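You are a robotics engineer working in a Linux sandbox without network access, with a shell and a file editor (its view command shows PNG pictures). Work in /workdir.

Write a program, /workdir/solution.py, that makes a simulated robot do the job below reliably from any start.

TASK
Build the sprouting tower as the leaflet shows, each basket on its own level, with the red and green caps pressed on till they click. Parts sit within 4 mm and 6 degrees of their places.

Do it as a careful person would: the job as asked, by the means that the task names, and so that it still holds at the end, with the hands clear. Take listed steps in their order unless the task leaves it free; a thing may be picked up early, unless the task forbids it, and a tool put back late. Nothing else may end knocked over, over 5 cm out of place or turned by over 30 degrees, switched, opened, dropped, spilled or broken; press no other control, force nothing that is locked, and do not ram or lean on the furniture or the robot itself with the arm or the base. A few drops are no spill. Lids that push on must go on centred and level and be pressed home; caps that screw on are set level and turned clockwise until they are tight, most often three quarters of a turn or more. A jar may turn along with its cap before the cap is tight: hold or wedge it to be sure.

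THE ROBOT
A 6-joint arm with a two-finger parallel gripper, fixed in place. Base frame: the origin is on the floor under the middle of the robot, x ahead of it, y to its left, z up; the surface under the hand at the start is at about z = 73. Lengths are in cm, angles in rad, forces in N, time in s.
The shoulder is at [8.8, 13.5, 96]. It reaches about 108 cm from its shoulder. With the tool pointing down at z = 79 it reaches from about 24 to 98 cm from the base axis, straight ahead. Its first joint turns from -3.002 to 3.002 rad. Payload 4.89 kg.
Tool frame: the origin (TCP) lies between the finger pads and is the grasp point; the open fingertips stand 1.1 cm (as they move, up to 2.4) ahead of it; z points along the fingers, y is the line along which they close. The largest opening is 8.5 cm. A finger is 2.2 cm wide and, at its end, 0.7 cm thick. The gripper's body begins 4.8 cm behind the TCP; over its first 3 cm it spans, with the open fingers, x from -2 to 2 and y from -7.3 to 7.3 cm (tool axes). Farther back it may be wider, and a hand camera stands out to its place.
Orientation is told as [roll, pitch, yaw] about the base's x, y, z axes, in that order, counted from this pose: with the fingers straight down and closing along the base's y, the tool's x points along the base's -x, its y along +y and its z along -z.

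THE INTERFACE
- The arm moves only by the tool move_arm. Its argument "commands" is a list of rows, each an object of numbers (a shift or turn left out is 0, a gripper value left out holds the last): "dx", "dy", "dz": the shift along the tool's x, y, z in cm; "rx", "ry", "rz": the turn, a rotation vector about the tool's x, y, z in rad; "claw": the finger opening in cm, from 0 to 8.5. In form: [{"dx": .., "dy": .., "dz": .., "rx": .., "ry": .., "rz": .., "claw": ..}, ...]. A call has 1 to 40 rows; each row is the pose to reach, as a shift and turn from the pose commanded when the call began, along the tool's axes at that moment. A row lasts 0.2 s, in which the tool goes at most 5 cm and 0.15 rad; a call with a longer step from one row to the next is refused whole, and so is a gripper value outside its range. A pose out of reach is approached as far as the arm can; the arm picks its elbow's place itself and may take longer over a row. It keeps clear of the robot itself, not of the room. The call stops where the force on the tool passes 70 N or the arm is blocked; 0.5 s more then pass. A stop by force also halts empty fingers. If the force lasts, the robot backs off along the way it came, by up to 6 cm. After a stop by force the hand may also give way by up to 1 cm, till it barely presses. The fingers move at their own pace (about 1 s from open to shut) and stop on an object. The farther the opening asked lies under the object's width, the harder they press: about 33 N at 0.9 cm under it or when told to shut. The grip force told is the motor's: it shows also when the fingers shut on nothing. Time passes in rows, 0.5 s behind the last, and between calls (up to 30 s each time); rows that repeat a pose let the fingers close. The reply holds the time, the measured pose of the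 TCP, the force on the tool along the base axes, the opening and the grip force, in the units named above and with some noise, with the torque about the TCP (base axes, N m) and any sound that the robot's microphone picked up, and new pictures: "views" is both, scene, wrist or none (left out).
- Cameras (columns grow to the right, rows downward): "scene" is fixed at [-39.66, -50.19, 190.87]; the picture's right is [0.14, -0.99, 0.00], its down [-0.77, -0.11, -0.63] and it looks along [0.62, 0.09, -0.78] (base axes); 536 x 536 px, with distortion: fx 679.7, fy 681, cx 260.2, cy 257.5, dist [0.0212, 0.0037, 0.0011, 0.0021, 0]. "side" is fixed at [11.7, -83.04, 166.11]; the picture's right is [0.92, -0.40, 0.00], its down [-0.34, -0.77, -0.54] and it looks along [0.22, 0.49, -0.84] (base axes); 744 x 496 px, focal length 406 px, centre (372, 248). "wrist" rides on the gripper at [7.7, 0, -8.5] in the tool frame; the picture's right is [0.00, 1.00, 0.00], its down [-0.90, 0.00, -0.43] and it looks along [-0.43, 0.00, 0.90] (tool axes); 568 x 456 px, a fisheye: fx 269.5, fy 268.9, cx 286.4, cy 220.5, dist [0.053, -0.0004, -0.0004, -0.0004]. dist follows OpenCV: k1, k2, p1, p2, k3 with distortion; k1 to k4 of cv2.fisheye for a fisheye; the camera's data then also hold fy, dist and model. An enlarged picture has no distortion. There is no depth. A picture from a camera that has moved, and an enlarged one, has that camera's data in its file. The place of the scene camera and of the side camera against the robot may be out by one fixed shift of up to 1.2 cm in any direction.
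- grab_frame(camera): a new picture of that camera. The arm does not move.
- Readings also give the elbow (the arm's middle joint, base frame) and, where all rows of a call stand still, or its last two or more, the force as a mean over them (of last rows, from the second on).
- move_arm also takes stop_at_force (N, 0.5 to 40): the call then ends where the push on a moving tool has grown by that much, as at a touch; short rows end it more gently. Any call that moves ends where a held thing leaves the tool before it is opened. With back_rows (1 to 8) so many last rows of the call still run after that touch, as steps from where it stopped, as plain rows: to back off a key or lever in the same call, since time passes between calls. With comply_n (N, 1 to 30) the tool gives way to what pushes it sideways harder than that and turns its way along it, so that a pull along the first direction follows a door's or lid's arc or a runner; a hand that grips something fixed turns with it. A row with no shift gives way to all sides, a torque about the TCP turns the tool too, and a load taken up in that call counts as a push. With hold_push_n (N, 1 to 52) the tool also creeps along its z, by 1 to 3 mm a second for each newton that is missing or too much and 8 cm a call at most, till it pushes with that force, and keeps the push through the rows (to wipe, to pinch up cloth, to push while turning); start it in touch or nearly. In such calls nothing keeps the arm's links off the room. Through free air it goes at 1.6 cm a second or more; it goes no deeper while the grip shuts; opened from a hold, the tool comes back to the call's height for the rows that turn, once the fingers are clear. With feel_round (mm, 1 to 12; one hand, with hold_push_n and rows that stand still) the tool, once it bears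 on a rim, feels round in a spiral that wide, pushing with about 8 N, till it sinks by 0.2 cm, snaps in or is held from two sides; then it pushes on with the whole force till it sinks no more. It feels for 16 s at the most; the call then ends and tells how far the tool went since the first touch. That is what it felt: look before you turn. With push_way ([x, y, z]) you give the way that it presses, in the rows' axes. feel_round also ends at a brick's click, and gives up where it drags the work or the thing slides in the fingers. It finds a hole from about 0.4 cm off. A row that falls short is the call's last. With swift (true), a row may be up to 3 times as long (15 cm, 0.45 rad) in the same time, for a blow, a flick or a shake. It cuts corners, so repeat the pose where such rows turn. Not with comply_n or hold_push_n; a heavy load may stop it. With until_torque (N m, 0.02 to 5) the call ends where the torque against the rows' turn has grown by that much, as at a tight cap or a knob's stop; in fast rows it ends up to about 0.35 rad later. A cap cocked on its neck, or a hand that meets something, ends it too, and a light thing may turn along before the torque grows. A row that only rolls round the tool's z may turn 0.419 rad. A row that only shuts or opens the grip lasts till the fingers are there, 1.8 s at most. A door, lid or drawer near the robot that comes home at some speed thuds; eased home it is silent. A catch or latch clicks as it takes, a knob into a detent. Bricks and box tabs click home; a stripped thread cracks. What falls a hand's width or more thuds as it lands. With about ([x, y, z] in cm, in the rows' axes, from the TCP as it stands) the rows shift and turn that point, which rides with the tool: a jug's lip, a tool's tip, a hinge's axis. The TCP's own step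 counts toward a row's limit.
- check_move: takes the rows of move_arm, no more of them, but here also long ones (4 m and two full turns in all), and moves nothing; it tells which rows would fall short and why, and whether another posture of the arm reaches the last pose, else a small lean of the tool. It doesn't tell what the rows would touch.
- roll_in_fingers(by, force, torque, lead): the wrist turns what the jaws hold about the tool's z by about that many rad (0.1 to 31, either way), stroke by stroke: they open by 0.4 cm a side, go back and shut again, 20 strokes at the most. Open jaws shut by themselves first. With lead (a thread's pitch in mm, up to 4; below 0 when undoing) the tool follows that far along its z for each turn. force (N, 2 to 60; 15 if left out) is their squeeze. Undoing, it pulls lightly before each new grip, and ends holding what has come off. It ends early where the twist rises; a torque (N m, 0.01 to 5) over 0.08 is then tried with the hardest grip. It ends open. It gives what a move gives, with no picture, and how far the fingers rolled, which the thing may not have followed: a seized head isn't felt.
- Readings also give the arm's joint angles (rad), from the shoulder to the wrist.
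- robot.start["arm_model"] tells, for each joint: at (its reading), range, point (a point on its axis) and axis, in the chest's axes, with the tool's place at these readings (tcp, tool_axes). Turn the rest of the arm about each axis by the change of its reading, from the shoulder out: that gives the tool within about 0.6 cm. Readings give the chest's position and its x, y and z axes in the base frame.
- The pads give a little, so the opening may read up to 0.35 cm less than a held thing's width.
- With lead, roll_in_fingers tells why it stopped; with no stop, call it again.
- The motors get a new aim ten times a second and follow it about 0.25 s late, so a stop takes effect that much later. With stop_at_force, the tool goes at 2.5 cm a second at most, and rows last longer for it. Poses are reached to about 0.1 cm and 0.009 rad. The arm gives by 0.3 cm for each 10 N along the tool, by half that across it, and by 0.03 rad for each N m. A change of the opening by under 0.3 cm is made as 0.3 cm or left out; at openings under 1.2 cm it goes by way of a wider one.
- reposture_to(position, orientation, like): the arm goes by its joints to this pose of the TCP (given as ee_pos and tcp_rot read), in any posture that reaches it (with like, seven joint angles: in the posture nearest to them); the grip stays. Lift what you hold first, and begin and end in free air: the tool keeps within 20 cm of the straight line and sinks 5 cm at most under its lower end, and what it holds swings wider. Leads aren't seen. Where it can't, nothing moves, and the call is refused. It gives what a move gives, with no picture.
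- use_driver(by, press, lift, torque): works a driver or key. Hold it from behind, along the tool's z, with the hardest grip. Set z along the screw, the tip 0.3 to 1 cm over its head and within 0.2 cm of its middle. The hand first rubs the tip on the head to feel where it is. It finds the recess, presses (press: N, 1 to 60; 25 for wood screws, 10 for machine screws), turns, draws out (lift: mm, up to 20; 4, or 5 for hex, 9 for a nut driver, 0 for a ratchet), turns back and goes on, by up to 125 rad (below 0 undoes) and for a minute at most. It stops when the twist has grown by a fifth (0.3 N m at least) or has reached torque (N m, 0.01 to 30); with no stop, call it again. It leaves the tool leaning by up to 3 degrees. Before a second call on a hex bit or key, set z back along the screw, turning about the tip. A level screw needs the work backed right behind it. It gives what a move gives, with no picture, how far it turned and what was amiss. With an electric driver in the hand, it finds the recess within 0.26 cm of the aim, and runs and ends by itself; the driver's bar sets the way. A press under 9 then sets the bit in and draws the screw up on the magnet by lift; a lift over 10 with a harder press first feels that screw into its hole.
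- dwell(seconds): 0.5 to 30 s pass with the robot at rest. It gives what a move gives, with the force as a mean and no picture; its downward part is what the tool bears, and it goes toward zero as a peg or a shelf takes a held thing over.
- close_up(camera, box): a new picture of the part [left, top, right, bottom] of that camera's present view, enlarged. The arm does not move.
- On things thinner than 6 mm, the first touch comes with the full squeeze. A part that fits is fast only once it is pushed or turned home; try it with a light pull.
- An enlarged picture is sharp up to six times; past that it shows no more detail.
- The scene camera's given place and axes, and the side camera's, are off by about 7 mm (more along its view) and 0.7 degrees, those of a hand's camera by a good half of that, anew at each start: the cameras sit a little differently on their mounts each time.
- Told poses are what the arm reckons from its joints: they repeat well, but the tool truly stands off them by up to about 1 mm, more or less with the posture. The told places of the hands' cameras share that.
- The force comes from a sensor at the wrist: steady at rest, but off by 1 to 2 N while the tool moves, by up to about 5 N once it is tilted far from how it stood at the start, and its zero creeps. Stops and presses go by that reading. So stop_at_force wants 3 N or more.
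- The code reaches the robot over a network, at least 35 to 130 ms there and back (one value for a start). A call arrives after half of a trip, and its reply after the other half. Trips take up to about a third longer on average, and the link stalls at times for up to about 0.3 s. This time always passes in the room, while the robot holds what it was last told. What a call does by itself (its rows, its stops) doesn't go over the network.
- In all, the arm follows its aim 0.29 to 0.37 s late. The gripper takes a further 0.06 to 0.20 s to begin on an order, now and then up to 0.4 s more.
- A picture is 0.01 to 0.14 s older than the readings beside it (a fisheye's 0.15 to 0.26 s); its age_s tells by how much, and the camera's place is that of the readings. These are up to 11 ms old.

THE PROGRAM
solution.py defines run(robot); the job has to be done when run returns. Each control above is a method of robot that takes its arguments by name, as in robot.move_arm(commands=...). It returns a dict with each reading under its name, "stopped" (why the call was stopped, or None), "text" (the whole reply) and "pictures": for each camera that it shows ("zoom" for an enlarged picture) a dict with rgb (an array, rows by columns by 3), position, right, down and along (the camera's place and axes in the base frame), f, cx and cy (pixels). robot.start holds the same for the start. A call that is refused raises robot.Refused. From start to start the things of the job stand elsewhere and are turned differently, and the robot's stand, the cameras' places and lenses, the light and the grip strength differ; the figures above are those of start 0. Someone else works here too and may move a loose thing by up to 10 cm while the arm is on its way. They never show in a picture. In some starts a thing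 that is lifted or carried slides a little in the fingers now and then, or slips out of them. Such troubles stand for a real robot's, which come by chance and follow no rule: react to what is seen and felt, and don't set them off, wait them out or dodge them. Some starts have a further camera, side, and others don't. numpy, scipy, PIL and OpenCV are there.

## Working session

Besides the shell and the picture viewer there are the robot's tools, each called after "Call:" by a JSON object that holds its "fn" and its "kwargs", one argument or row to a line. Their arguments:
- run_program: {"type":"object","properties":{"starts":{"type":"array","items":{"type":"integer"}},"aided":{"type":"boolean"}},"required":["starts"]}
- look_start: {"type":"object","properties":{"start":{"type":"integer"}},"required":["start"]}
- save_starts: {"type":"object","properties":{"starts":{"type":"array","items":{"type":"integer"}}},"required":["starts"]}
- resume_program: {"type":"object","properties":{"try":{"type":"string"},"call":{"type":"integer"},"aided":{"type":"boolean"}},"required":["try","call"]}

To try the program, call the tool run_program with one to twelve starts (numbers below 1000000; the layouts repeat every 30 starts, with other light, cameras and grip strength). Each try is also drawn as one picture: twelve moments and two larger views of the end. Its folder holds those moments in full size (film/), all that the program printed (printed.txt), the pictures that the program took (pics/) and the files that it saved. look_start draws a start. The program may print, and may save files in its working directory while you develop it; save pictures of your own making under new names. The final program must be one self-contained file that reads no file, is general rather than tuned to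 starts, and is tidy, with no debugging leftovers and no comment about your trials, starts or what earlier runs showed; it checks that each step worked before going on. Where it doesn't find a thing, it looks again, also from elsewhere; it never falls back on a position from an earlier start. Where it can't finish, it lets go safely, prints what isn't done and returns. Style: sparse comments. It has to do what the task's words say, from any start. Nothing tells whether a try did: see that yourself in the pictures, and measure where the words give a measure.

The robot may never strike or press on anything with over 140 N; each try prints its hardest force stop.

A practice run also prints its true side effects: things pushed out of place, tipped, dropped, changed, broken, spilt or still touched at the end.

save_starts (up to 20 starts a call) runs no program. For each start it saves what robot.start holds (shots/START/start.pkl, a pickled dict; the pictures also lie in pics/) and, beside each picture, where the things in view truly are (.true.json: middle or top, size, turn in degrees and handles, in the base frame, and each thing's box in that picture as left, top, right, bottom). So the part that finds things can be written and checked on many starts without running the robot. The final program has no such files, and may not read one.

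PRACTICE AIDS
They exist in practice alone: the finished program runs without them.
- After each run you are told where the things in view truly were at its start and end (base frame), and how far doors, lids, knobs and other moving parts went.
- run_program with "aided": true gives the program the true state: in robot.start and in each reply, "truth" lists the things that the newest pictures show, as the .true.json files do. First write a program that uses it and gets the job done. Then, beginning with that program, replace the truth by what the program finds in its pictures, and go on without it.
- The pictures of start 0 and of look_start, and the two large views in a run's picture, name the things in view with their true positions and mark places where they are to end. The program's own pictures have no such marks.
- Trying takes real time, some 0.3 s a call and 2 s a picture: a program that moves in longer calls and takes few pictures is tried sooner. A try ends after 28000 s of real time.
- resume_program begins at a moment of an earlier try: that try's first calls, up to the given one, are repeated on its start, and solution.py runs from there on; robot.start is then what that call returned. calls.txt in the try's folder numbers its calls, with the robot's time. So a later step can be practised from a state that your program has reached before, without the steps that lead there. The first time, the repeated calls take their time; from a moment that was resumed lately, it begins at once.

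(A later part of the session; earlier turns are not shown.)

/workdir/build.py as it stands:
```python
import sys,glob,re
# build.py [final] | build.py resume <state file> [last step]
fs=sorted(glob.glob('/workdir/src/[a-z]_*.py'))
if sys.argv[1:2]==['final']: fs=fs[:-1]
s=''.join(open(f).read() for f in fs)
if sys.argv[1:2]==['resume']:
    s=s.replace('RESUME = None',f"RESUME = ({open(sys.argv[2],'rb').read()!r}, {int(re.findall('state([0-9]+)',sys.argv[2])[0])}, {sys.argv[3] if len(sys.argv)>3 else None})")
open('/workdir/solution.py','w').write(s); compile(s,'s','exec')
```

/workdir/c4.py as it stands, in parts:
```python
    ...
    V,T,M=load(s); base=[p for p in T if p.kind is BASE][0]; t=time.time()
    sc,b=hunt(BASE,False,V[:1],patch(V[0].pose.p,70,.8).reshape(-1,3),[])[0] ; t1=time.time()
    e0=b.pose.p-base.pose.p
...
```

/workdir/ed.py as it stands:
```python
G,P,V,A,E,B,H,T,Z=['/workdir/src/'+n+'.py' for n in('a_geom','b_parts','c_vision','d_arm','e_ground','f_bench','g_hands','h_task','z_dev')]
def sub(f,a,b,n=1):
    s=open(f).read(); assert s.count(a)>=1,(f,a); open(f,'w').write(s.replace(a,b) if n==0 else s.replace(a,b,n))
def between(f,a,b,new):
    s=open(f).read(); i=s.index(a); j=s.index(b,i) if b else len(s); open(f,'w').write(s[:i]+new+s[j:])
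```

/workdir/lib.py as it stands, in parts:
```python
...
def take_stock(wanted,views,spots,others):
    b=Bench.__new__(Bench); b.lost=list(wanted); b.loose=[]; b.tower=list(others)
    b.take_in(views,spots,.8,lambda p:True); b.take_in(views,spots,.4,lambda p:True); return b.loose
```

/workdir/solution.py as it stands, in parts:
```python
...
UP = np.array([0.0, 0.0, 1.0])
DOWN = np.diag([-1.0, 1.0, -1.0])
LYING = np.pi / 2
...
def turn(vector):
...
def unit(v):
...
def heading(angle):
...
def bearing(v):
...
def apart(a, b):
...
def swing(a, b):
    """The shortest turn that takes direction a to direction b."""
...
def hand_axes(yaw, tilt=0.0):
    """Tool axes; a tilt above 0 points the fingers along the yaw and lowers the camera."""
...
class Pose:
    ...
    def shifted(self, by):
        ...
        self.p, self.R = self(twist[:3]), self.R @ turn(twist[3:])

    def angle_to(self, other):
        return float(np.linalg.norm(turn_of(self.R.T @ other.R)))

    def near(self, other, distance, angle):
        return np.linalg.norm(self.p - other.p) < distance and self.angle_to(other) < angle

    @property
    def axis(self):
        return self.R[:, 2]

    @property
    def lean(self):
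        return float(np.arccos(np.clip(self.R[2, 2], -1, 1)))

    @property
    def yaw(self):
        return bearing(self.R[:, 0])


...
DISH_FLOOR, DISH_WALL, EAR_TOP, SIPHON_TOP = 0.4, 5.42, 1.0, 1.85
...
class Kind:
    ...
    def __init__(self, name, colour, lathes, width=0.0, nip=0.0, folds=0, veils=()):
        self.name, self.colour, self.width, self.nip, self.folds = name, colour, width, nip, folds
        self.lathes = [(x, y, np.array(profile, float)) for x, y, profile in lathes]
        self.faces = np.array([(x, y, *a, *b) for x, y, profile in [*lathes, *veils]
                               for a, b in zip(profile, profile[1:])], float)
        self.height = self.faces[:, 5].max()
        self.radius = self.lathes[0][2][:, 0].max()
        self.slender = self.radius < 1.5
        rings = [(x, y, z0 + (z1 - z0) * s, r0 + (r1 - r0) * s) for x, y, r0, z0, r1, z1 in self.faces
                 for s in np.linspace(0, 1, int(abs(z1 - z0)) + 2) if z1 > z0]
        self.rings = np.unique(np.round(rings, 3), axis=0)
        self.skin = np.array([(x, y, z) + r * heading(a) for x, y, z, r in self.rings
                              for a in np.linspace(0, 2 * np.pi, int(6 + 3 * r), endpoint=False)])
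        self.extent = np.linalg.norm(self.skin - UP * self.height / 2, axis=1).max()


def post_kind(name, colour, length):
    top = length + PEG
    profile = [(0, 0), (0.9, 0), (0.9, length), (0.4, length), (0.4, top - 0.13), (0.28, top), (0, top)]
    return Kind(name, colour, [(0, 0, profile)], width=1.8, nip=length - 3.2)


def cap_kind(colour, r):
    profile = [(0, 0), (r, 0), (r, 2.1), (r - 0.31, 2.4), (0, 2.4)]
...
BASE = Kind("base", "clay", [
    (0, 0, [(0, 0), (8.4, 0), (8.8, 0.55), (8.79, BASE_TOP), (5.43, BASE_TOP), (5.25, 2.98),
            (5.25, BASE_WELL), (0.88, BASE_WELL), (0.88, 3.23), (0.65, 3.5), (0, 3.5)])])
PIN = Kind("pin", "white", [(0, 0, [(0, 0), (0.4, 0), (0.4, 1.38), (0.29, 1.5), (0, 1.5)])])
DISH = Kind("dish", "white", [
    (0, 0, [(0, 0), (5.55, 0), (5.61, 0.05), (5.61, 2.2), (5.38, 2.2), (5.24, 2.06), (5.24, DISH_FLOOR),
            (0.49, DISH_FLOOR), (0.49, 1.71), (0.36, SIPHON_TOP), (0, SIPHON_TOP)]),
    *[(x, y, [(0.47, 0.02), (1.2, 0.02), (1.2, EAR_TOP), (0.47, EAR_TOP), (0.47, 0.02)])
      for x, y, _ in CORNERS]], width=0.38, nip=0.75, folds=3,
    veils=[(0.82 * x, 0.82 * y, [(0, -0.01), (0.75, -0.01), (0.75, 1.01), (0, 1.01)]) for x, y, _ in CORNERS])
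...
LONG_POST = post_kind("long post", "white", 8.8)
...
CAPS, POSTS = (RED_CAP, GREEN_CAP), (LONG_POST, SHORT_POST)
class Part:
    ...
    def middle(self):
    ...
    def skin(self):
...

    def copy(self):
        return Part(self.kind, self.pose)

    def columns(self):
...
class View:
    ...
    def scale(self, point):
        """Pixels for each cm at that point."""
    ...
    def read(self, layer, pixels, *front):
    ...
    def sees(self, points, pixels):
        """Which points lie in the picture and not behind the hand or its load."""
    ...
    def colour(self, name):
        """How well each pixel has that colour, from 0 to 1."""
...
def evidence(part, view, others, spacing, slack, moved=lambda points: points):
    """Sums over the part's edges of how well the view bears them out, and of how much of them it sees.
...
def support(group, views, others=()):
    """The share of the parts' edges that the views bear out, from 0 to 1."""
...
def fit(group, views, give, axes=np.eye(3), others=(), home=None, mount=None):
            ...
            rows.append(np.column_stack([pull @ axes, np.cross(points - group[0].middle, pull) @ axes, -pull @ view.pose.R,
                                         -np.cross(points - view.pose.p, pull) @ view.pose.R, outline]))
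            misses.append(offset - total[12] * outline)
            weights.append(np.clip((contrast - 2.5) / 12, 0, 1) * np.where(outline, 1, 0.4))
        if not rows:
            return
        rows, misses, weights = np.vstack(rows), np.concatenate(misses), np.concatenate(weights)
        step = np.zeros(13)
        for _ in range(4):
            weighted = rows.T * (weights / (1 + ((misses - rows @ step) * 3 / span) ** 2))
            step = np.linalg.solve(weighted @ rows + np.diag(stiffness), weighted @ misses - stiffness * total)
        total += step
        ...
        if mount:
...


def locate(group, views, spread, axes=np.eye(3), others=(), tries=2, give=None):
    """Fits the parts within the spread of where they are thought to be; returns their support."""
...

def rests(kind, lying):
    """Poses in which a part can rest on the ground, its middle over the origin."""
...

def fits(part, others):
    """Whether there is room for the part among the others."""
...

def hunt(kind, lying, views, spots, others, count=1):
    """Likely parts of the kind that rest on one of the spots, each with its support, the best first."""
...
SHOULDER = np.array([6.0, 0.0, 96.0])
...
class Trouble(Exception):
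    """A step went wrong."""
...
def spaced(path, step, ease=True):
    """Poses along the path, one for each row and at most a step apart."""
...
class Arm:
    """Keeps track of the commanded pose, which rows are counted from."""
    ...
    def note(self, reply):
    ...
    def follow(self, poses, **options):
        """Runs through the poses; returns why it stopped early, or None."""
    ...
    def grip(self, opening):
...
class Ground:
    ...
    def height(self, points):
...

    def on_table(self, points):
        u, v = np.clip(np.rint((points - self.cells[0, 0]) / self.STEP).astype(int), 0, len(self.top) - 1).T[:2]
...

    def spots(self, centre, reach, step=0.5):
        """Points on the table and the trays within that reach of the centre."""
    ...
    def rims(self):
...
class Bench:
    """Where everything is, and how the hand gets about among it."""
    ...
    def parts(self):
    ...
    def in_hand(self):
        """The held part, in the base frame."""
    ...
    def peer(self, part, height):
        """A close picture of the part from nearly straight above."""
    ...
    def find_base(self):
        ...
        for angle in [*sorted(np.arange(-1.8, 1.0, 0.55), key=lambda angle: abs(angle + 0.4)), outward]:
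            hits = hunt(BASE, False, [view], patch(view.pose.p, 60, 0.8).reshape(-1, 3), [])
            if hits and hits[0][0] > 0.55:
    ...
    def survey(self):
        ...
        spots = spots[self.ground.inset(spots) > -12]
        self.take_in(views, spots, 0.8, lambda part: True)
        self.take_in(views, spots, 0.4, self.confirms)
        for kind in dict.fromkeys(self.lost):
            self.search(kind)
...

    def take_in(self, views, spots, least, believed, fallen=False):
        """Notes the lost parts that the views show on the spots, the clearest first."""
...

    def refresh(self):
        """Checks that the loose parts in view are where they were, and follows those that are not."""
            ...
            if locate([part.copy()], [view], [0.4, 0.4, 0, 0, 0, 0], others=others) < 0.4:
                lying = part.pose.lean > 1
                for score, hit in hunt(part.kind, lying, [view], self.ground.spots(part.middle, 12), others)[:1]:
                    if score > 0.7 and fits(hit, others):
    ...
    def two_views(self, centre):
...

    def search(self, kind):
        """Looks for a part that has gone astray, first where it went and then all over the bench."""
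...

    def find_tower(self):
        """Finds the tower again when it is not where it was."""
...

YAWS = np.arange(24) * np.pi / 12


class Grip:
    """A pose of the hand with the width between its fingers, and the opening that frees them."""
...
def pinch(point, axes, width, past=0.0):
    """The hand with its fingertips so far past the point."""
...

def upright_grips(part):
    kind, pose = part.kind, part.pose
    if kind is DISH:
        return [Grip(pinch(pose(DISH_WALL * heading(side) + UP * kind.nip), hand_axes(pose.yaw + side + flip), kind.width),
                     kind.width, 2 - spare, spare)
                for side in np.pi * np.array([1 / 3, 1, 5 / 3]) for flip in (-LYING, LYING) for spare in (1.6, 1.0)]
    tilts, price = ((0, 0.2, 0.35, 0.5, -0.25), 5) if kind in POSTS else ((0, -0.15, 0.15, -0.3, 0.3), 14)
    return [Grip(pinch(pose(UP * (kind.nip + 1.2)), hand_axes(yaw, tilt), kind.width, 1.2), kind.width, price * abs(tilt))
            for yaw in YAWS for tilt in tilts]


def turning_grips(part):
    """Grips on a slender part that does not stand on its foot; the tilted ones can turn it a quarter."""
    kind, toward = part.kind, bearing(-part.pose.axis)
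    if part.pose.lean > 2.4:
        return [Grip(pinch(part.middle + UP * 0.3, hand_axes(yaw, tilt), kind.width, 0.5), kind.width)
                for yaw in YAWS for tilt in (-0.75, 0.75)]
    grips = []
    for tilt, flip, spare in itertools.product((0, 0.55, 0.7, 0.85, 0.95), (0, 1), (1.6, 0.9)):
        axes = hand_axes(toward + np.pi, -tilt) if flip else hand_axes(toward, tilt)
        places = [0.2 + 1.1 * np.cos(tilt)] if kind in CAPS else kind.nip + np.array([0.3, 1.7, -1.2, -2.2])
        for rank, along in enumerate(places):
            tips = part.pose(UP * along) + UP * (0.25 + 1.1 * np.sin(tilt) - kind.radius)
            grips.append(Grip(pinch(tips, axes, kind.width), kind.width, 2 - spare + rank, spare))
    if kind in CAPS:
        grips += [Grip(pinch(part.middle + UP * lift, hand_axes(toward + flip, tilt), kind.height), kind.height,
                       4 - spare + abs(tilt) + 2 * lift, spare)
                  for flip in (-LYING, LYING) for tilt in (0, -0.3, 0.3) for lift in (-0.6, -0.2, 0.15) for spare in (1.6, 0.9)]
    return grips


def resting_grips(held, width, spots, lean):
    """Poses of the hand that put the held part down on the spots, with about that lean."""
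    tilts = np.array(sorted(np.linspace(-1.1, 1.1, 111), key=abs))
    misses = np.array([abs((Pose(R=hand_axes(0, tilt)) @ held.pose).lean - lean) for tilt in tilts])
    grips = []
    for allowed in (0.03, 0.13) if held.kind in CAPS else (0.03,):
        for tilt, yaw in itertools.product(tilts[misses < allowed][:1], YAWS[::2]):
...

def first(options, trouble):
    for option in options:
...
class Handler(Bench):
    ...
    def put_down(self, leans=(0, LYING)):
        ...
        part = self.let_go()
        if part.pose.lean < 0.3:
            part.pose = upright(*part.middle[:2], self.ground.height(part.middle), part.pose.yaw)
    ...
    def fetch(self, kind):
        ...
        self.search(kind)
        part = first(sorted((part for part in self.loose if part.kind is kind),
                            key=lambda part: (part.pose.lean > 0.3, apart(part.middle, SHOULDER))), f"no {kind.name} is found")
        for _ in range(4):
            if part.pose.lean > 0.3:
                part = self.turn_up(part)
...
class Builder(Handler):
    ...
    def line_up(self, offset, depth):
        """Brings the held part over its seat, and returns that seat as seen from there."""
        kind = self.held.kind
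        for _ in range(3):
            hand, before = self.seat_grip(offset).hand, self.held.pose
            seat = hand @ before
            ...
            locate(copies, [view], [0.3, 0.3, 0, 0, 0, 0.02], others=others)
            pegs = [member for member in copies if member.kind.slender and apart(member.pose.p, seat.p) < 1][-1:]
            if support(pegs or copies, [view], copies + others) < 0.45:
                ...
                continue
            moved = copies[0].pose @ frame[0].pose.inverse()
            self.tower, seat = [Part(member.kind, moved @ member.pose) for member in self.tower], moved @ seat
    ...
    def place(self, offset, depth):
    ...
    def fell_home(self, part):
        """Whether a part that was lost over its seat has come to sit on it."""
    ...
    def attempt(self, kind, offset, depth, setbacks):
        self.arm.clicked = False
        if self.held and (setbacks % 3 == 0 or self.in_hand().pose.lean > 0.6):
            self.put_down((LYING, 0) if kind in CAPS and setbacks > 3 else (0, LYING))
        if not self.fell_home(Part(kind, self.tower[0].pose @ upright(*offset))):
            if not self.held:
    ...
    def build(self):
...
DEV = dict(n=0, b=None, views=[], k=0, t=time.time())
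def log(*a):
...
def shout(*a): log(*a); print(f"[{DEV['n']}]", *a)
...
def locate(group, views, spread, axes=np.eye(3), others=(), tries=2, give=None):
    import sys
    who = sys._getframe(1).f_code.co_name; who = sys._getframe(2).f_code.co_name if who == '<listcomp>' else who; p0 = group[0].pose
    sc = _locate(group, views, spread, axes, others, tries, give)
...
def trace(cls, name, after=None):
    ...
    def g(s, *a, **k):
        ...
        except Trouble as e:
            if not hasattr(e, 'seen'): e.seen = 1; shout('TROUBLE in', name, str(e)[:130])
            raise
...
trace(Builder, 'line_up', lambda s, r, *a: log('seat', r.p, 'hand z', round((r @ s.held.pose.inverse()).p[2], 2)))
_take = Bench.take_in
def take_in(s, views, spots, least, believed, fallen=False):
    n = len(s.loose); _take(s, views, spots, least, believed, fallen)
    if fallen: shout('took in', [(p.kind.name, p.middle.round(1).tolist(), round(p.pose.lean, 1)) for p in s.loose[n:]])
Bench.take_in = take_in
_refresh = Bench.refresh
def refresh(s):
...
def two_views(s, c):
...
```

```bash
cd /workdir && python - <<'E'
from ed import *
# parts
sub(P,'''    def copy(self):
        return Part(self.kind, self.pose)
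''','''    @property
    def lowest(self):
        """The middle of where the part would touch a level floor."""
        rings, down = self.kind.rings, unit(self.pose.axis * self.pose.axis[2] - UP) * (np.sin(self.pose.lean) > 0.02)
        points = self.pose(rings[:, :3]) + rings[:, 3:] * down
        return points[points[:, 2] < points[:, 2].min() + 0.05].mean(0)

    def copy(self):
        return Part(self.kind, self.pose)
''')
# vision
between(V,"def rests(","def fits(",'''def rests(kind, leans):
    """Poses of a part with those leans, its middle over the origin and its lowest point level with it."""
    poses, spins = [], np.arange(9) * 2 * np.pi / 9 / kind.folds if kind.folds else [0]
    for lean in leans:
        count = 1 + int(2 * np.pi * kind.extent * np.sin(lean) / (0.8 if kind.slender else 1.6))
        for way, spin in itertools.product(np.arange(count) * 2 * np.pi / count, spins):
            part = Part(kind, Pose(R=turn(UP * way) @ turn([0, lean, 0]) @ turn(UP * (spin - way))))
            poses.append(part.pose.shifted(-np.r_[part.middle[:2], part.lowest[2]]))
    return poses


''')
between(V,"def hunt(",None,'''def tinted(kind, views, middles):
    """At which of the points the views show the colour of that kind of part."""
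    share, looks = 0.0, 0.01
    for view in views:
        pixels, size = view.pixels(middles), 1 + int(kind.radius * view.scale(middles.mean(0)))
        seen = view.sees(middles, pixels)
        if (kind.colour, size) not in view.maps:
            view.maps[kind.colour, size] = cv2.blur(view.colour(kind.colour), (size, size))
        share, looks = share + view.read(view.maps[kind.colour, size], pixels) * seen, looks + seen
    return share / looks > 0.3


def hunt(kind, leans, views, spots, others, count=1, relief=None):
    """Likely parts of the kind on the spots, each with its support, the best first.

    With a relief, which tells the height of what is under any point, they may rest on other parts.
    """
    guesses = []
    for pose in rests(kind, leans):
        part, places = Part(kind, pose), spots
        if relief:
            under = part.skin[part.skin[:, 2] < part.middle[2] + 0.1] if pose.lean < 0.1 else part.skin[::2]
            places = np.column_stack([spots[:, :2], (relief(spots[:, None] + under) - under[:, 2]).max(1)])
        places = places[tinted(kind, views, places + part.middle)]
        tiles = np.unique(np.floor(places / 8), axis=0, return_inverse=True)[1].ravel()
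        for here in (places[tiles == tile] for tile in np.unique(tiles)):
            part.pose, shifts = pose.shifted(here.mean(0)), (here - here.mean(0))[:, None]
            good, seen = sum(evidence(part, view, (), 7.0, int(np.clip(0.3 * view.scale(part.middle), 2, 9)),
                                      lambda points: points + shifts) for view in views)
            scores = good / (seen + 25)
            guesses += [(scores[k], pose.shifted(here[k])) for k in np.argsort(-scores)[:40]]
    found, tried = [], []
    for _, pose in sorted(guesses, key=lambda guess: -guess[0])[:3000]:
        part = Part(kind, pose)
        if any(apart(part.middle, middle) < max(1.2, kind.radius / 2) for middle in tried) or not (relief or fits(part, others)):
            continue
        tried.append(part.middle)
        found.append((settle(part, views, others, abs(np.sin(2 * pose.lean)) > 0.1), part))
        if len(tried) > count + 3:
            break
    return sorted(found, key=lambda hit: -hit[0])


def settle(part, views, others, askew):
    """Fits a part that is at rest; only an askew one may lean and rise as well. Returns its support."""
    kind, lying = part.kind, np.sin(part.pose.lean) > 0.5
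    spin, tilt = 0.4 if lying and kind in CAPS else 0.15 if lying or kind.folds else 0, 0.15 * askew
    spread = np.array([0.7, 0.7, 0.2 + 0.4 * askew, tilt * (not lying), tilt, spin])
    give = spread / 2
    give[2] = 0.25 if askew and kind not in CAPS else 0.03
    return locate([part], views, spread, turn(UP * bearing(part.pose.axis)), others, 2 + 2 * askew, give)


''')
sub(P,"        self.extent = np.linalg.norm(self.skin - UP * self.height / 2, axis=1).max()\n","""        self.extent = np.linalg.norm(self.skin - UP * self.height / 2, axis=1).max()

    def leans(self, odd):
        \"\"\"The leans that such a part has when it lands on level ground, or else the odd ones.\"\"\"
        if not odd:
            return [0, LYING] if self.slender else [0]
        if self.folds:
            return [0.2, 0.45, np.pi]
        return np.arange(1, 11) * np.pi / 11 if self.extent > 2 else [0.8]
""")
# ground
between(E,"    def on_table","    def spots",'''    def cell(self, points):
        """Rows and columns of the cells under the points."""
        index = np.clip(np.rint((points - self.cells[0, 0]) / self.STEP).astype(int), 0, len(self.cells) - 1)
        return index[..., 1], index[..., 0]

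    def on_table(self, points):
        return self.top[self.cell(points)]

    def relief(self, parts):
        """A function that tells the height of the ground, or of the parts on it, under points."""
        tops, columns = np.float32(self.height(self.cells)), np.vstack([self.rims()] + [part.columns() for part in parts])
        for column in columns[columns[:, 2].argsort()]:
            (v, u), (outer, inner) = self.cell(column[:3]), column[3:] / self.STEP
            cv2.circle(tops, (int(u), int(v)), round((outer + inner) / 2), column[2], max(int(outer - inner), 1))
        return lambda points: tops[self.cell(points)]

''')
# bench
sub(B,"hunt(BASE, False,","hunt(BASE, [0],",0)
between(B,"        self.take_in(views, spots, 0.8,","        for kind in dict.fromkeys(self.lost):",'''        for least, believed in ((0.8, lambda part: True), (0.4, self.confirms)):
            hits = [hit for kind in dict.fromkeys(self.lost)
                    for hit in hunt(kind, [LYING * (kind in CAPS)], views, spots, self.parts, self.lost.count(kind))]
            self.take_in(hits, least, believed)
''')
between(B,"    def take_in","    def refresh",'''    def take_in(self, hits, least, believed):
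        """Notes hits as lost parts that are found, the clearest first."""
        found = []
        for score, part in sorted(hits, key=lambda hit: -hit[0] - 0.01 * hit[1].kind.extent):
            if score > least and part.kind in self.lost and fits(part, found) and believed(part):
                self.lost.remove(part.kind)
                self.loose.append(part)
                found.append(part)

    def confirms(self, part):
        return self.study(part, [self.peer(part, 21)]) > 0.62

    def study(self, part, views):
        """Fits a loose part to close views, a cap both ways round; returns its support."""
        others, best = [other for other in self.parts if other is not part], part.copy()
        score = settle(best, views, others, False)
        if part.kind in CAPS:
            trial = Part(part.kind, part.pose @ Pose(UP * part.kind.height, DOWN))
            rival = settle(trial, views, others, False)
            if rival > score + 0.1 * abs(trial.pose.axis[2]):
                best, score = trial, rival
        if score < 0.85:
            trial = best.copy()
            rival = settle(trial, views, others, True)
            if rival > score + 0.06:
                best, score = trial, rival
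        sunk = self.ground.relief(others)(best.lowest) - best.lowest[2]
        ray = best.middle - views[-1].pose.p
        part.pose = best.pose.shifted(ray * sunk / ray[2] * (abs(sunk) < 0.6))
        return score

''')
sub(B,'''                lying = part.pose.lean > 1
                for score, hit in hunt(part.kind, lying, [view],''','''                for score, hit in hunt(part.kind, [part.pose.lean], [view],''')
between(B,"    def search","    def find_tower",'''    def search(self, wanted):
        """Looks for parts that have gone astray, first where one went and then all over the bench."""
        places = [(place.p, 30) for place in [*self.ground.trays, self.tower[0].pose]]
        places += [(place + 24 * heading(angle), 22) for place, _ in places for angle in np.arange(4) * np.pi / 2 + 0.8]
        for centre, reach in places if self.lost_at is None else [(self.lost_at, 20)] + places:
            if wanted not in self.lost or not self.ground.on_table(centre) or not 25 < apart(centre, SHOULDER) < 110:
                continue
            views, spots = self.two_views(centre), self.ground.spots(centre, reach)
            relief = self.ground.relief(self.parts + self.pins)
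            for odd in (False, True):
                hits = [hit for kind in dict.fromkeys(self.lost)
                        for hit in hunt(kind, kind.leans(odd), views, spots, self.parts, self.lost.count(kind), relief)]
                self.take_in(hits, 0.5, self.confirms)

''')
# hands
between(H,"def upright_grips","def resting_grips",'''def upright_grips(part):
    """Grips from over the top of a part that stands on its foot, more or less."""
    kind, pose = part.kind, part.pose
    along = swing(UP, pose.axis)
    if kind is DISH:
        return [Grip(pinch(pose(DISH_WALL * heading(side) + UP * kind.nip), pose.R @ hand_axes(side + flip), kind.width),
                     kind.width, 2 - spare, spare)
                for side in np.pi * np.array([1 / 3, 1, 5 / 3]) for flip in (-LYING, LYING) for spare in (1.6, 1.0)]
    tilts, price = ((0, 0.2, 0.35, 0.5, -0.25), 5) if kind in POSTS else ((0, -0.15, 0.15, -0.3, 0.3), 14)
    return [Grip(pinch(pose(UP * (kind.nip + 1.2)), along @ hand_axes(yaw, tilt), kind.width, 1.2), kind.width, price * abs(tilt))
            for yaw in YAWS for tilt in tilts]


def turning_grips(part):
    """Grips on a part that does not stand on its foot; the tilted ones can turn it a quarter or more."""
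    kind, toward, grips = part.kind, bearing(-part.pose.axis), []
    if kind in CAPS and part.pose.lean > 2.7:
        return [Grip(pinch(part.middle + UP * 0.3, hand_axes(yaw, tilt), kind.width, 0.5), kind.width)
                for yaw in YAWS for tilt in (-0.75, 0.75)]
    for tilt, flip, spare in itertools.product((0, 0.55, 0.7, 0.85, 0.95), (0, 1), (1.6, 0.9)):
        axes = hand_axes(toward + np.pi, -tilt) if flip else hand_axes(toward, tilt)
        if kind.slender:
            places = [0.2 + 1.1 * np.cos(tilt)] if kind in CAPS else kind.nip + np.array([0.3, 1.7, -1.2, -2.2])
            for rank, along in enumerate(places):
                tips = part.pose(UP * along) + UP * (0.25 + 1.1 * np.sin(tilt) - kind.radius)
                grips.append(Grip(pinch(tips, axes, kind.width), kind.width, 2 - spare + rank, spare))
        elif kind is not DISH and tilt:
            grips.append(Grip(pinch(part.pose(UP * (kind.nip + 1.0)), axes, kind.width, 0.5), kind.width, 2 - spare, spare))
    if kind in CAPS:
        grips += [Grip(pinch(part.middle + UP * lift, hand_axes(toward + flip, tilt), kind.height), kind.height,
                       4 - spare + abs(tilt) + 2 * lift, spare)
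                  for flip in (-LYING, LYING) for tilt in (0, -0.3, 0.3) for lift in (-0.6, -0.2, 0.15) for spare in (1.6, 0.9)]
    return grips


''')
between(H,"    for allowed in (0.03, 0.13)","def first(",'''    for allowed in (0.03, 0.13) if held.kind in CAPS else (0.03,) if held.kind in POSTS else (0.05, 0.45):
        for tilt, yaw in itertools.product(tilts[misses < allowed][:1], YAWS[::2]):
            axes = hand_axes(yaw, tilt)
            part = Part(held.kind, Pose(R=axes) @ held.pose)
            foot = np.r_[part.middle[:2], part.lowest[2]]
            grips += [Grip(Pose(spot - foot, axes), width, 8 * allowed + 0.3 * k, 1.0) for k, spot in enumerate(spots)]
    return grips


''')
sub(H,"YAWS = np.arange(24) * np.pi / 12\n","YAWS = np.arange(24) * np.pi / 12\nSTANDING = 0.7\n")
sub(H,"part.pose.lean < 0.3","part.pose.lean < STANDING",0)
sub(H,"part.pose.lean > 0.3","part.pose.lean > STANDING",0)
between(H,"        part = first(sorted((part for part in self.loose if part.kind is kind),","        for _ in range(4):\n            if part.pose.lean >",'''        part = first(sorted((part for part in self.loose if part.kind is kind),
                            key=lambda part: (apart(part.middle, self.tower[0].pose.p) > 14, part.pose.lean > STANDING,
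                                              apart(part.middle, SHOULDER))), f"no {kind.name} is found")
''')
sub(T,"self.in_hand().pose.lean > 0.6","self.in_hand().pose.lean > STANDING")
# line-up
sub(T,"        kind = self.held.kind\n        for _ in range(3):\n","        kind, checked = self.held.kind, False\n        for _ in range(4):\n")
between(T,"            pegs = [member","            moved = copies[0]",'''            pins = [member for member in copies if member.kind is PIN and apart(member.pose.p, seat.p) < 1 and kind is LONG_POST]
            if support(pins or copies, [view], copies + others) < (0.25 if checked else 0.5):
                self.find_tower()
                checked = True
                continue
''')
sub(T,'''        if not self.fell_home(''','''        if setbacks % 4 == 3:
            self.find_tower()
        if not self.fell_home(''')
# dev
between(Z,"_take = Bench.take_in","_refresh =",'''_take = Bench.take_in
def take_in(s, hits, least, believed):
    n = len(s.loose); log(' hits', [(p.kind.name[:7], round(float(sc), 2), p.middle.round(1).tolist(), round(p.pose.lean, 1)) for sc, p in hits[:4]]); _take(s, hits, least, believed)
    if least == .5 and s.loose[n:]: shout('took in', [(p.kind.name, p.middle.round(1).tolist(), round(p.pose.lean, 1)) for p in s.loose[n:]])
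Bench.take_in = take_in
''')
sub(Z,"who = sys._getframe(2).f_code.co_name if who == '<listcomp>' else who;","who = sys._getframe(2).f_code.co_name if who == 'settle' else who;")
sub(Z,"RESUME = None\n",'''DROPS = 0
_glide = Arm.glide
def glide(s, *path, step=4.0):
    import sys
    b = sys._getframe(1).f_locals.get('self'); rng = DEV.setdefault('rng', np.random.default_rng(int(s.first_view.image.sum()) % 9973))
    if DROPS and sys._getframe(1).f_code.co_name == 'travel' and b.held and DEV.get('dropped') != len(b.tower) and rng.random() < DROPS * (1 if b.held.kind.slender else 2.5):
        poses = spaced([s.hand, *path], step); k = rng.integers(1, len(poses) + 1); poses = (poses + poses[-1:] * 3)[:k + 2]
        if len(poses) > 30: s.follow(poses[:-20]); poses = poses[-20:]
        rows = s.rows(poses); w = b.held_width; DEV['dropped'] = len(b.tower)
        for r in rows[-3:]: r['claw'] = w + 1.2
        s.note(s.robot.move_arm(commands=rows, views='none')); s.hand = s.measured; s.adrift = True
        s.follow([s.hand] * 3); s.grip(w - .9); shout('DEV DROP', b.held.kind.name, f'{k}', b.in_hand().middle)
        raise Trouble('dev drop')
    return _glide(s, *path, step=step)
Arm.glide = glide
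RESUME = None
''')
sub(Z,"e.seen = 1; shout('TROUBLE in', name, str(e)[:130])","e.seen = 1; 'dev drop' in str(e) or shout('TROUBLE in', name, str(e)[:90])")
sub('/workdir/build.py',"open('/workdir/solution.py'","import os\ns=s.replace('DROPS = 0','DROPS = '+os.environ.get('DROPS','0'))\nopen('/workdir/solution.py'")
sub('/workdir/lib.py',"    b.take_in(views,spots,.8,lambda p:True); b.take_in(views,spots,.4,lambda p:True); return b.loose","""    for least in (.8,.4): b.take_in([h for k in dict.fromkeys(b.lost) for h in hunt(k,[LYING*(k in CAPS)],views,spots,b.parts,b.lost.count(k))],least,lambda p:True)
    return b.loose""")
sub('/workdir/c4.py',"hunt(BASE,False,","hunt(BASE,[0],",0)
E
(python c4.py 0 > tmp/c40.txt 2>&1 & python c4.py 1 > tmp/c41.txt 2>&1; wait; cat tmp/c40.txt tmp/c41.txt | cut -c1-230 | sed 's/(0.3)//g; s/green:.*dome/dome/'); DROPS=0.2 python build.py
```

```text
0 0.05  dome:0.94 red cap:0.90,0.89 green cap:0.92,0.90,0.77 long:0.93,0.91,0.89 short:0.82,0.81,0.90? [ 0.3  1.9  0.9 23.7]
3 0.09  dome:0.97 red cap:0.93,0.81 green cap:0.92,0.88,0.87 long:0.94,0.90,0.90 short:0.91?,0.68,0.68? [ 0.3  1.7  0.8 22.6]
7 0.07  dome:0.95 red cap:0.94,0.94 green cap:0.92,0.90,0.89 long:0.90,0.86,0.86 short:0.82?,0.74,0.71 [ 0.1  1.7  0.8 24.3]
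13 0.09  dome:0.94 red cap:0.93,0.93 green cap:0.90,0.88,0.88 long:0.89,0.82,0.89 short:0.79,0.69,0.65(0.5) [ 0.3  1.7  0.9 25. ]
17 0.08  dome: MISS red cap:0.90,0.89 green cap:0.91,0.89,0.85 long:0.86,0.86,0.86 short:0.86?,0.85?,0.80? [ 0.3  1.8  0.9 26.1]
2 0.1  dome:0.89 red cap:0.90 MISS green cap:0.91,0.91,0.77 long:0.88,0.87,0.86 short:0.89?,0.79?,0.75 [ 0.3  1.7  0.9 24.5]
1 0.08  dome:0.93 red cap:0.93,0.93 green cap:0.92,0.92,0.89 long:0.90,0.86,0.90 short:0.80,0.77?,0.72 [ 0.3  1.9  0.8 26.8]
4 0.19  dome:0.43? red cap:0.92,0.90 green cap:0.90,0.87,0.69 long:0.90,0.88,0.90 short:0.85?,0.83?,0.71 [ 0.3  1.7  0.8 25.6]
10 0.13  dome:0.80 red cap:0.94,0.93 green cap:0.91,0.89,0.89 long:0.94,0.89,0.85 short:0.91?,0.82?,0.74 [ 0.3  1.7  0.9 25.3]
16 0.06  dome:0.96 red cap:0.93,0.92 green cap:0.88,0.88,0.75 long:0.84,0.89,0.72 short:0.14?,0.83,0.82 [ 0.2  1.8  1.  27.2]
18 0.09  dome:0.95 red cap:0.88,0.87 green cap:0.93,0.93,0.81 long:0.89,0.82,0.80 short:0.77,0.74,0.73? [ 0.3  1.7  1.  24.7]
12 0.09  dome:0.95 red cap:0.89,0.77 green cap:0.91,0.91,0.91 long:0.78,0.87,0.78 short:0.71,0.70,0.65 [ 0.3  1.7  0.8 25. ]
```

```bash
cd /workdir; ls; wc -l src/*; cat build.py; cat c4.py
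```

```text
build.py
c1.py
c2.py
c3.py
c4.py
col.py
ed.py
ex1.py
ex2.py
ex3.py
hold.pkl
lib.py
m1.py
m2.py
m3.py
mont.py
pics
proto.py
runs
shots
slides.py
solution.py
src
start0
t1.py
t2.py
t3.py
t3b.py
t4.py
t5.py
t6.py
t7.py
t8.py
t9.py
t9.sh
tmp
tr.py
tr2.py
xlib.py
  108 src/a_geom.py
  157 src/b_parts.py
  408 src/c_vision.py
  149 src/d_arm.py
  114 src/e_ground.py
  226 src/f_bench.py
  231 src/g_hands.py
  171 src/h_task.py
  140 src/z_dev.py
 1704 total
import sys,glob,re
# build.py [final] | build.py resume <state file> [last step]
fs=sorted(glob.glob('/workdir/src/[a-z]_*.py'))
if sys.argv[1:2]==['final']: fs=fs[:-1]
s=''.join(open(f).read() for f in fs)
if sys.argv[1:2]==['resume']:
    s=s.replace('RESUME = None',f"RESUME = ({open(sys.argv[2],'rb').read()!r}, {int(re.findall('state([0-9]+)',sys.argv[2])[0])}, {sys.argv[3] if len(sys.argv)>3 else None})")
import os
s=s.replace('DROPS = 0','DROPS = '+os.environ.get('DROPS','0'))
open('/workdir/solution.py','w').write(s); compile(s,'s','exec')
from lib import *
from scipy.optimize import least_squares
def base_group(b): return [b]+[Part(PIN,b.pose@Pose(c+UP*BASE_TOP)) for c in CORNERS]
def calibrate(b,views,M):
    seen=[]
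    for v in views:
        c=b.copy(); locate([c],[v],[1.6,1.6,1.,0,0,0]); seen.append(v.pose.local(c.pose.p))
    def miss(x):
        m=M@Pose(x[:3],turn(x[3:6]))
        return np.r_[np.ravel([(v.told@m)(q)-(x[6],x[7],TABLE) for v,q in zip(views,seen)])/.04,x[:3]/.5,x[3:6]/.008]
    r=least_squares(miss,np.r_[np.zeros(6),b.pose.p[:2]]); x=r.x
    M.nudge(x[:6]); b.pose=upright(x[6],x[7],TABLE)
    G=base_group(b)
    yaws=np.arange(0,2*np.pi/3,.02)
    sc=[support(base_group(Part(BASE,upright(*b.pose.p,y)))[1:],views[-2:]) for y in yaws]
    b.pose=upright(*b.pose.p,yaws[np.argmax(sc)]); G=base_group(b)
    fit(G,views,[.3,.3,0,0,0,.05],mount=M)
    return G,np.abs(r.fun[:-6]).max()*.04,max(sc)
if __name__=='__main__':
  ims=[]
  for s in STARTS[int(sys.argv[1])::2]:
    V,T,M=load(s); base=[p for p in T if p.kind is BASE][0]; t=time.time()
    sc,b=hunt(BASE,[0],V[:1],patch(V[0].pose.p,70,.8).reshape(-1,3),[])[0] ; t1=time.time()
    e0=b.pose.p-base.pose.p
    b=hunt(BASE,[0],V[1:2],patch(b.pose.p,12,.6).reshape(-1,3),[])[0][1]
    G,res,ps=calibrate(b,[V[1],V[2],V[4]]+V[6:9],M); t2=time.time()
    if 0: print(s,'first',round(sc,2),e0,'M',M.p,turn_of(M.R)*100,'err',b.pose.p-base.pose.p,round(wrap(b.pose.yaw-base.pose.yaw,2*np.pi/3),3),round(res,2),round(ps,2),round(support(G,V[6:9]),2))
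    g=Ground(V[:6],b); t3=time.time(); parts=list(G); sp=g.spots(b.pose.p,62); sp=sp[g.inset(sp)>-10]; o=''
    F=take_stock([k for k,n in KIT.items() for _ in range(n)],V[:6],sp,G); parts+=F
    for k,n in KIT.items():
        o+=f' {k.name}:'+','.join(f'{support([p],V[:6],parts):.2f}'+(f'({e:.1f})' if (e:=min(np.linalg.norm(q.middle-p.middle) for q in T if q.kind is k))>.25 and e<3 else '?' if e>=3 and k is not GREEN_CAP else '') for p in F if p.kind is k)+' MISS'*(n-sum(p.kind is k for p in F))
    print(s,round(res,2),o.replace(' basket','').replace(' post',''),np.diff([t,t1,t2,t3,time.time()]).round(1))
    im=np.dstack([g.top*120]*3).astype(np.uint8)
    for c in np.vstack([g.columns]+[p.columns() for p in parts]):
        cv2.circle(im,tuple(int(x) for x in (c[:2]-g.cells[0,0,:2])/g.STEP),int(c[3]/g.STEP),(0,0,255) if c[2]>95 else (0,255,0),1)
    ims.append(im)
  mont(f'tmp/a{sys.argv[1]}.png',ims,6,320)
```

```bash
cd /workdir; cat src/a_geom.py src/b_parts.py
```

```text
"""Builds the sprouting tower. Lengths are in cm, angles in rad, forces in N."""
import copy
import functools
import itertools
import re

import cv2
import numpy as np
from scipy.optimize import least_squares
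from scipy.spatial.transform import Rotation

UP = np.array([0.0, 0.0, 1.0])
DOWN = np.diag([-1.0, 1.0, -1.0])
LYING = np.pi / 2


# ---------------------------------------------------------------- poses

def turn(vector):
    return Rotation.from_rotvec(vector).as_matrix()


def turn_of(matrix):
    return Rotation.from_matrix(matrix).as_rotvec()


def unit(v):
    v = np.asarray(v, float)
    return v / np.maximum(np.linalg.norm(v, axis=-1, keepdims=True), 1e-9)


def wrap(angle, period=2 * np.pi):
    return (angle + period / 2) % period - period / 2


def heading(angle):
    return np.array([np.cos(angle), np.sin(angle), 0.0])


def bearing(v):
    return float(np.arctan2(v[1], v[0]))


def apart(a, b):
    return float(np.hypot(a[0] - b[0], a[1] - b[1]))


def swing(a, b):
    """The shortest turn that takes direction a to direction b."""
    axis = np.cross(a, b)
    return turn(unit(axis) * np.arctan2(np.linalg.norm(axis), np.dot(a, b)))


def hand_axes(yaw, tilt=0.0):
    """Tool axes; a tilt above 0 points the fingers along the yaw and lowers the camera."""
    return turn(UP * yaw) @ turn([0, -tilt, 0]) @ DOWN


class Pose:
    def __init__(self, p=(0, 0, 0), R=None):
        self.p = np.array(p, float)
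        self.R = np.eye(3) if R is None else R

    def __matmul__(self, other):
        return Pose(self.p + self.R @ other.p, self.R @ other.R)

    def __call__(self, points):
        return np.asarray(points, float) @ self.R.T + self.p

    def local(self, points):
        return (np.asarray(points, float) - self.p) @ self.R

    def inverse(self):
        return Pose(-self.R.T @ self.p, self.R.T)

    def shifted(self, by):
        return Pose(self.p + by, self.R)

    def raised(self, by):
        return Pose(self.p + UP * by, self.R)

    def nudge(self, twist):
        """Shifts and turns this pose along its own axes."""
        self.p, self.R = self(twist[:3]), self.R @ turn(twist[3:])

    def angle_to(self, other):
        return float(np.linalg.norm(turn_of(self.R.T @ other.R)))

    def near(self, other, distance, angle):
        return np.linalg.norm(self.p - other.p) < distance and self.angle_to(other) < angle

    @property
    def axis(self):
        return self.R[:, 2]

    @property
    def lean(self):
        return float(np.arccos(np.clip(self.R[2, 2], -1, 1)))

    @property
    def yaw(self):
        return bearing(self.R[:, 0])


def upright(x, y, z, yaw=0.0):
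    return Pose((x, y, z), turn(UP * yaw))


# ---------------------------------------------------------------- the kit

TABLE = 73.0
TRAY_FLOOR = TABLE + 0.5
TRAY_RIM = TABLE + 0.9
TRAY_SIZE = np.array([35.2, 32.4])
TALLEST_PART = TABLE + 12
LEAFLET_TOP = TABLE + 26
POST_CIRCLE = 7.1
CORNERS = [POST_CIRCLE * heading(k * 2 * np.pi / 3) for k in range(3)]
BASE_TOP, BASE_WELL = 3.2, 1.4
DISH_FLOOR, DISH_WALL, EAR_TOP, SIPHON_TOP = 0.4, 5.42, 1.0, 1.85
PEG = 2.4


class Kind:
    """A part as turned profiles (x, y, [(radius, height), ...]) over its foot.

    width is what the fingers close on, nip the height of their tips, folds its symmetry
    (0 if round), and veils are profiles that hide edges but have none themselves.
    """

    def __init__(self, name, colour, lathes, width=0.0, nip=0.0, folds=0, veils=()):
        self.name, self.colour, self.width, self.nip, self.folds = name, colour, width, nip, folds
        self.lathes = [(x, y, np.array(profile, float)) for x, y, profile in lathes]
        self.faces = np.array([(x, y, *a, *b) for x, y, profile in [*lathes, *veils]
                               for a, b in zip(profile, profile[1:])], float)
        self.height = self.faces[:, 5].max()
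        self.radius = self.lathes[0][2][:, 0].max()
        self.slender = self.radius < 1.5
        rings = [(x, y, z0 + (z1 - z0) * s, r0 + (r1 - r0) * s) for x, y, r0, z0, r1, z1 in self.faces
                 for s in np.linspace(0, 1, int(abs(z1 - z0)) + 2) if z1 > z0]
        self.rings = np.unique(np.round(rings, 3), axis=0)
        self.skin = np.array([(x, y, z) + r * heading(a) for x, y, z, r in self.rings
                              for a in np.linspace(0, 2 * np.pi, int(6 + 3 * r), endpoint=False)])
        self.extent = np.linalg.norm(self.skin - UP * self.height / 2, axis=1).max()

    def leans(self, odd):
        """The leans that such a part has when it lands on level ground, or else the odd ones."""
        if not odd:
            return [0, LYING] if self.slender else [0]
        if self.folds:
            return [0.2, 0.45, np.pi]
        return np.arange(1, 11) * np.pi / 11 if self.extent > 2 else [0.8]


def post_kind(name, colour, length):
    top = length + PEG
    profile = [(0, 0), (0.9, 0), (0.9, length), (0.4, length), (0.4, top - 0.13), (0.28, top), (0, top)]
    return Kind(name, colour, [(0, 0, profile)], width=1.8, nip=length - 3.2)


def cap_kind(colour, r):
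    profile = [(0, 0), (r, 0), (r, 2.1), (r - 0.31, 2.4), (0, 2.4)]
    return Kind(colour + " cap", colour, [(0, 0, profile)], width=2 * r, nip=0.9)


def basket_kind(colour, growth):
    bowl = [(1.16, 0), (4.15, 0), (4.41, 0.2), (4.41, 1.78), (4.14, 1.78), (4.14, 0.5), (1.5, 0.5),
            (1.5, 5.6), (1.16, 5.6), (1.16, 0)]
    sprouts = [(4.1, 0.5), (4.1, growth), (1.5, growth)]
    return Kind(colour + " basket", colour, [(0, 0, bowl)], width=3.0, nip=4.0, veils=[(0, 0, sprouts)])


BASE = Kind("base", "clay", [
    (0, 0, [(0, 0), (8.4, 0), (8.8, 0.55), (8.79, BASE_TOP), (5.43, BASE_TOP), (5.25, 2.98),
            (5.25, BASE_WELL), (0.88, BASE_WELL), (0.88, 3.23), (0.65, 3.5), (0, 3.5)])])
PIN = Kind("pin", "white", [(0, 0, [(0, 0), (0.4, 0), (0.4, 1.38), (0.29, 1.5), (0, 1.5)])])
DISH = Kind("dish", "white", [
    (0, 0, [(0, 0), (5.55, 0), (5.61, 0.05), (5.61, 2.2), (5.38, 2.2), (5.24, 2.06), (5.24, DISH_FLOOR),
            (0.49, DISH_FLOOR), (0.49, 1.71), (0.36, SIPHON_TOP), (0, SIPHON_TOP)]),
    *[(x, y, [(0.47, 0.02), (1.2, 0.02), (1.2, EAR_TOP), (0.47, EAR_TOP), (0.47, 0.02)])
      for x, y, _ in CORNERS]], width=0.38, nip=0.75, folds=3,
    veils=[(0.82 * x, 0.82 * y, [(0, -0.01), (0.75, -0.01), (0.75, 1.01), (0, 1.01)]) for x, y, _ in CORNERS])
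DOME = Kind("dome", "clear", [
    (0, 0, [(0, 0), (5.11, 0), (5.11, 4.9), (4.83, 5.265), (4.545, 5.63), (3.98, 6.36), (0.93, 6.45), (1.2, 7.96), (0.86, 8.4), (0, 8.4)])],
    width=2.4, nip=6.85)
LONG_POST = post_kind("long post", "white", 8.8)
SHORT_POST = post_kind("short post", "grey", 6.6)
RED_CAP = cap_kind("red", 0.9)
GREEN_CAP = cap_kind("green", 1.0)
GREEN_BASKET = basket_kind("green", 3.7)
PURPLE_BASKET = basket_kind("purple", 2.7)
YELLOW_BASKET = basket_kind("yellow", 1.1)
KIT = {GREEN_BASKET: 1, PURPLE_BASKET: 1, YELLOW_BASKET: 1, DISH: 2, DOME: 1,
       RED_CAP: 2, GREEN_CAP: 3, LONG_POST: 3, SHORT_POST: 3}
CAPS, POSTS = (RED_CAP, GREEN_CAP), (LONG_POST, SHORT_POST)


class Part:
    def __init__(self, kind, pose):
        self.kind, self.pose = kind, pose

    @property
    def middle(self):
        return self.pose(UP * self.kind.height / 2)

    @property
    def skin(self):
        return self.pose(self.kind.skin)

    @property
    def lowest(self):
        """The middle of where the part would touch a level floor."""
        rings, down = self.kind.rings, unit(self.pose.axis * self.pose.axis[2] - UP) * (np.sin(self.pose.lean) > 0.02)
        points = self.pose(rings[:, :3]) + rings[:, 3:] * down
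        return points[points[:, 2] < points[:, 2].min() + 0.05].mean(0)

    def copy(self):
        return Part(self.kind, self.pose)

    def columns(self):
        """Upright tubes (x, y, top, outer radius, inner radius) that cover the part."""
        if self.pose.lean < 0.1:
            x, y, r0, z0, r1, z1 = self.kind.faces.T
            return np.column_stack([self.pose(np.column_stack([x, y, np.maximum(z0, z1)])),
                                    np.maximum(r0, r1), np.minimum(r0, r1)])
        radii = self.kind.rings[:, 3]
        tops = self.pose(self.kind.rings[:, :3]) + np.outer(radii * np.sin(self.pose.lean), UP)
        return np.column_stack([tops, radii, 0 * radii])


# ---------------------------------------------------------------- the hand

def fingertip(opening):
    """How far the fingertips stand ahead of the TCP."""
    return float(np.sqrt(5.75 ** 2 - (opening / 2 - 0.57) ** 2) - 3.3)


def finger_boxes(opening):
    """Boxes (low corner, high corner) round the fingers and their links, in the tool frame."""
    tip, y = fingertip(opening), opening / 2
    side = [(1.1, y, y + 0.75, tip - 3.75, tip), (0.8, y + 0.75, y + 1.4, tip - 3.75, tip - 0.9)]
    knuckle, elbow = (y + 0.75, tip - 4.45), (y + 2.55, tip - 5.1)
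    for half, a, b in ((1.35, knuckle, elbow), (1.95, knuckle, (1.3, -7.7)), (1.35, elbow, (5.5 + 0.16 * y, -6.4 - 0.55 * y))):
        side += [(half, u - 0.62, u + 0.62, v - 0.62, v + 0.62) for u, v in np.linspace(a, b, 4)]
    boxes = [((-x, low, back), (x, high, front)) for x, y0, y1, back, front in side
             for low, high in ((y0, y1), (-y1, -y0))]
    return np.array(boxes + [((-3.3, -3.9, -14.0), (3.3, 3.9, -6.2))])


@functools.lru_cache(None)
def hand_balls(opening):
    """Balls (x, y, z, radius) that outline the hand with its camera, in the tool frame."""
    balls = []
    for low, high in finger_boxes(opening)[:-1]:
        if high[2] > 0:
            depths = np.linspace(low[2], high[2], 5)
            balls += [(x, y, z, 0) for x in np.linspace(low[0], high[0], 4) for y in (low[1], high[1]) for z in depths]
        else:
            balls += [(x, *(low + high)[1:] / 2, 0.8) for x in np.linspace(low[0] + 0.5, high[0] - 0.5, 3)]
    balls += [(x, y, -7.8, 1.8) for x in (-2, 2) for y in (-2.5, 0, 2.5)]
    balls += [(0, 0, z, 4.5) for z in (-11, -14, -17, -20)]
    balls += [(8.3, 0, -9.6, 2.5), (6.3, 0, -11.2, 1.8), (4.5, 0, -12.3, 1.8)]
    return np.array(balls)
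```

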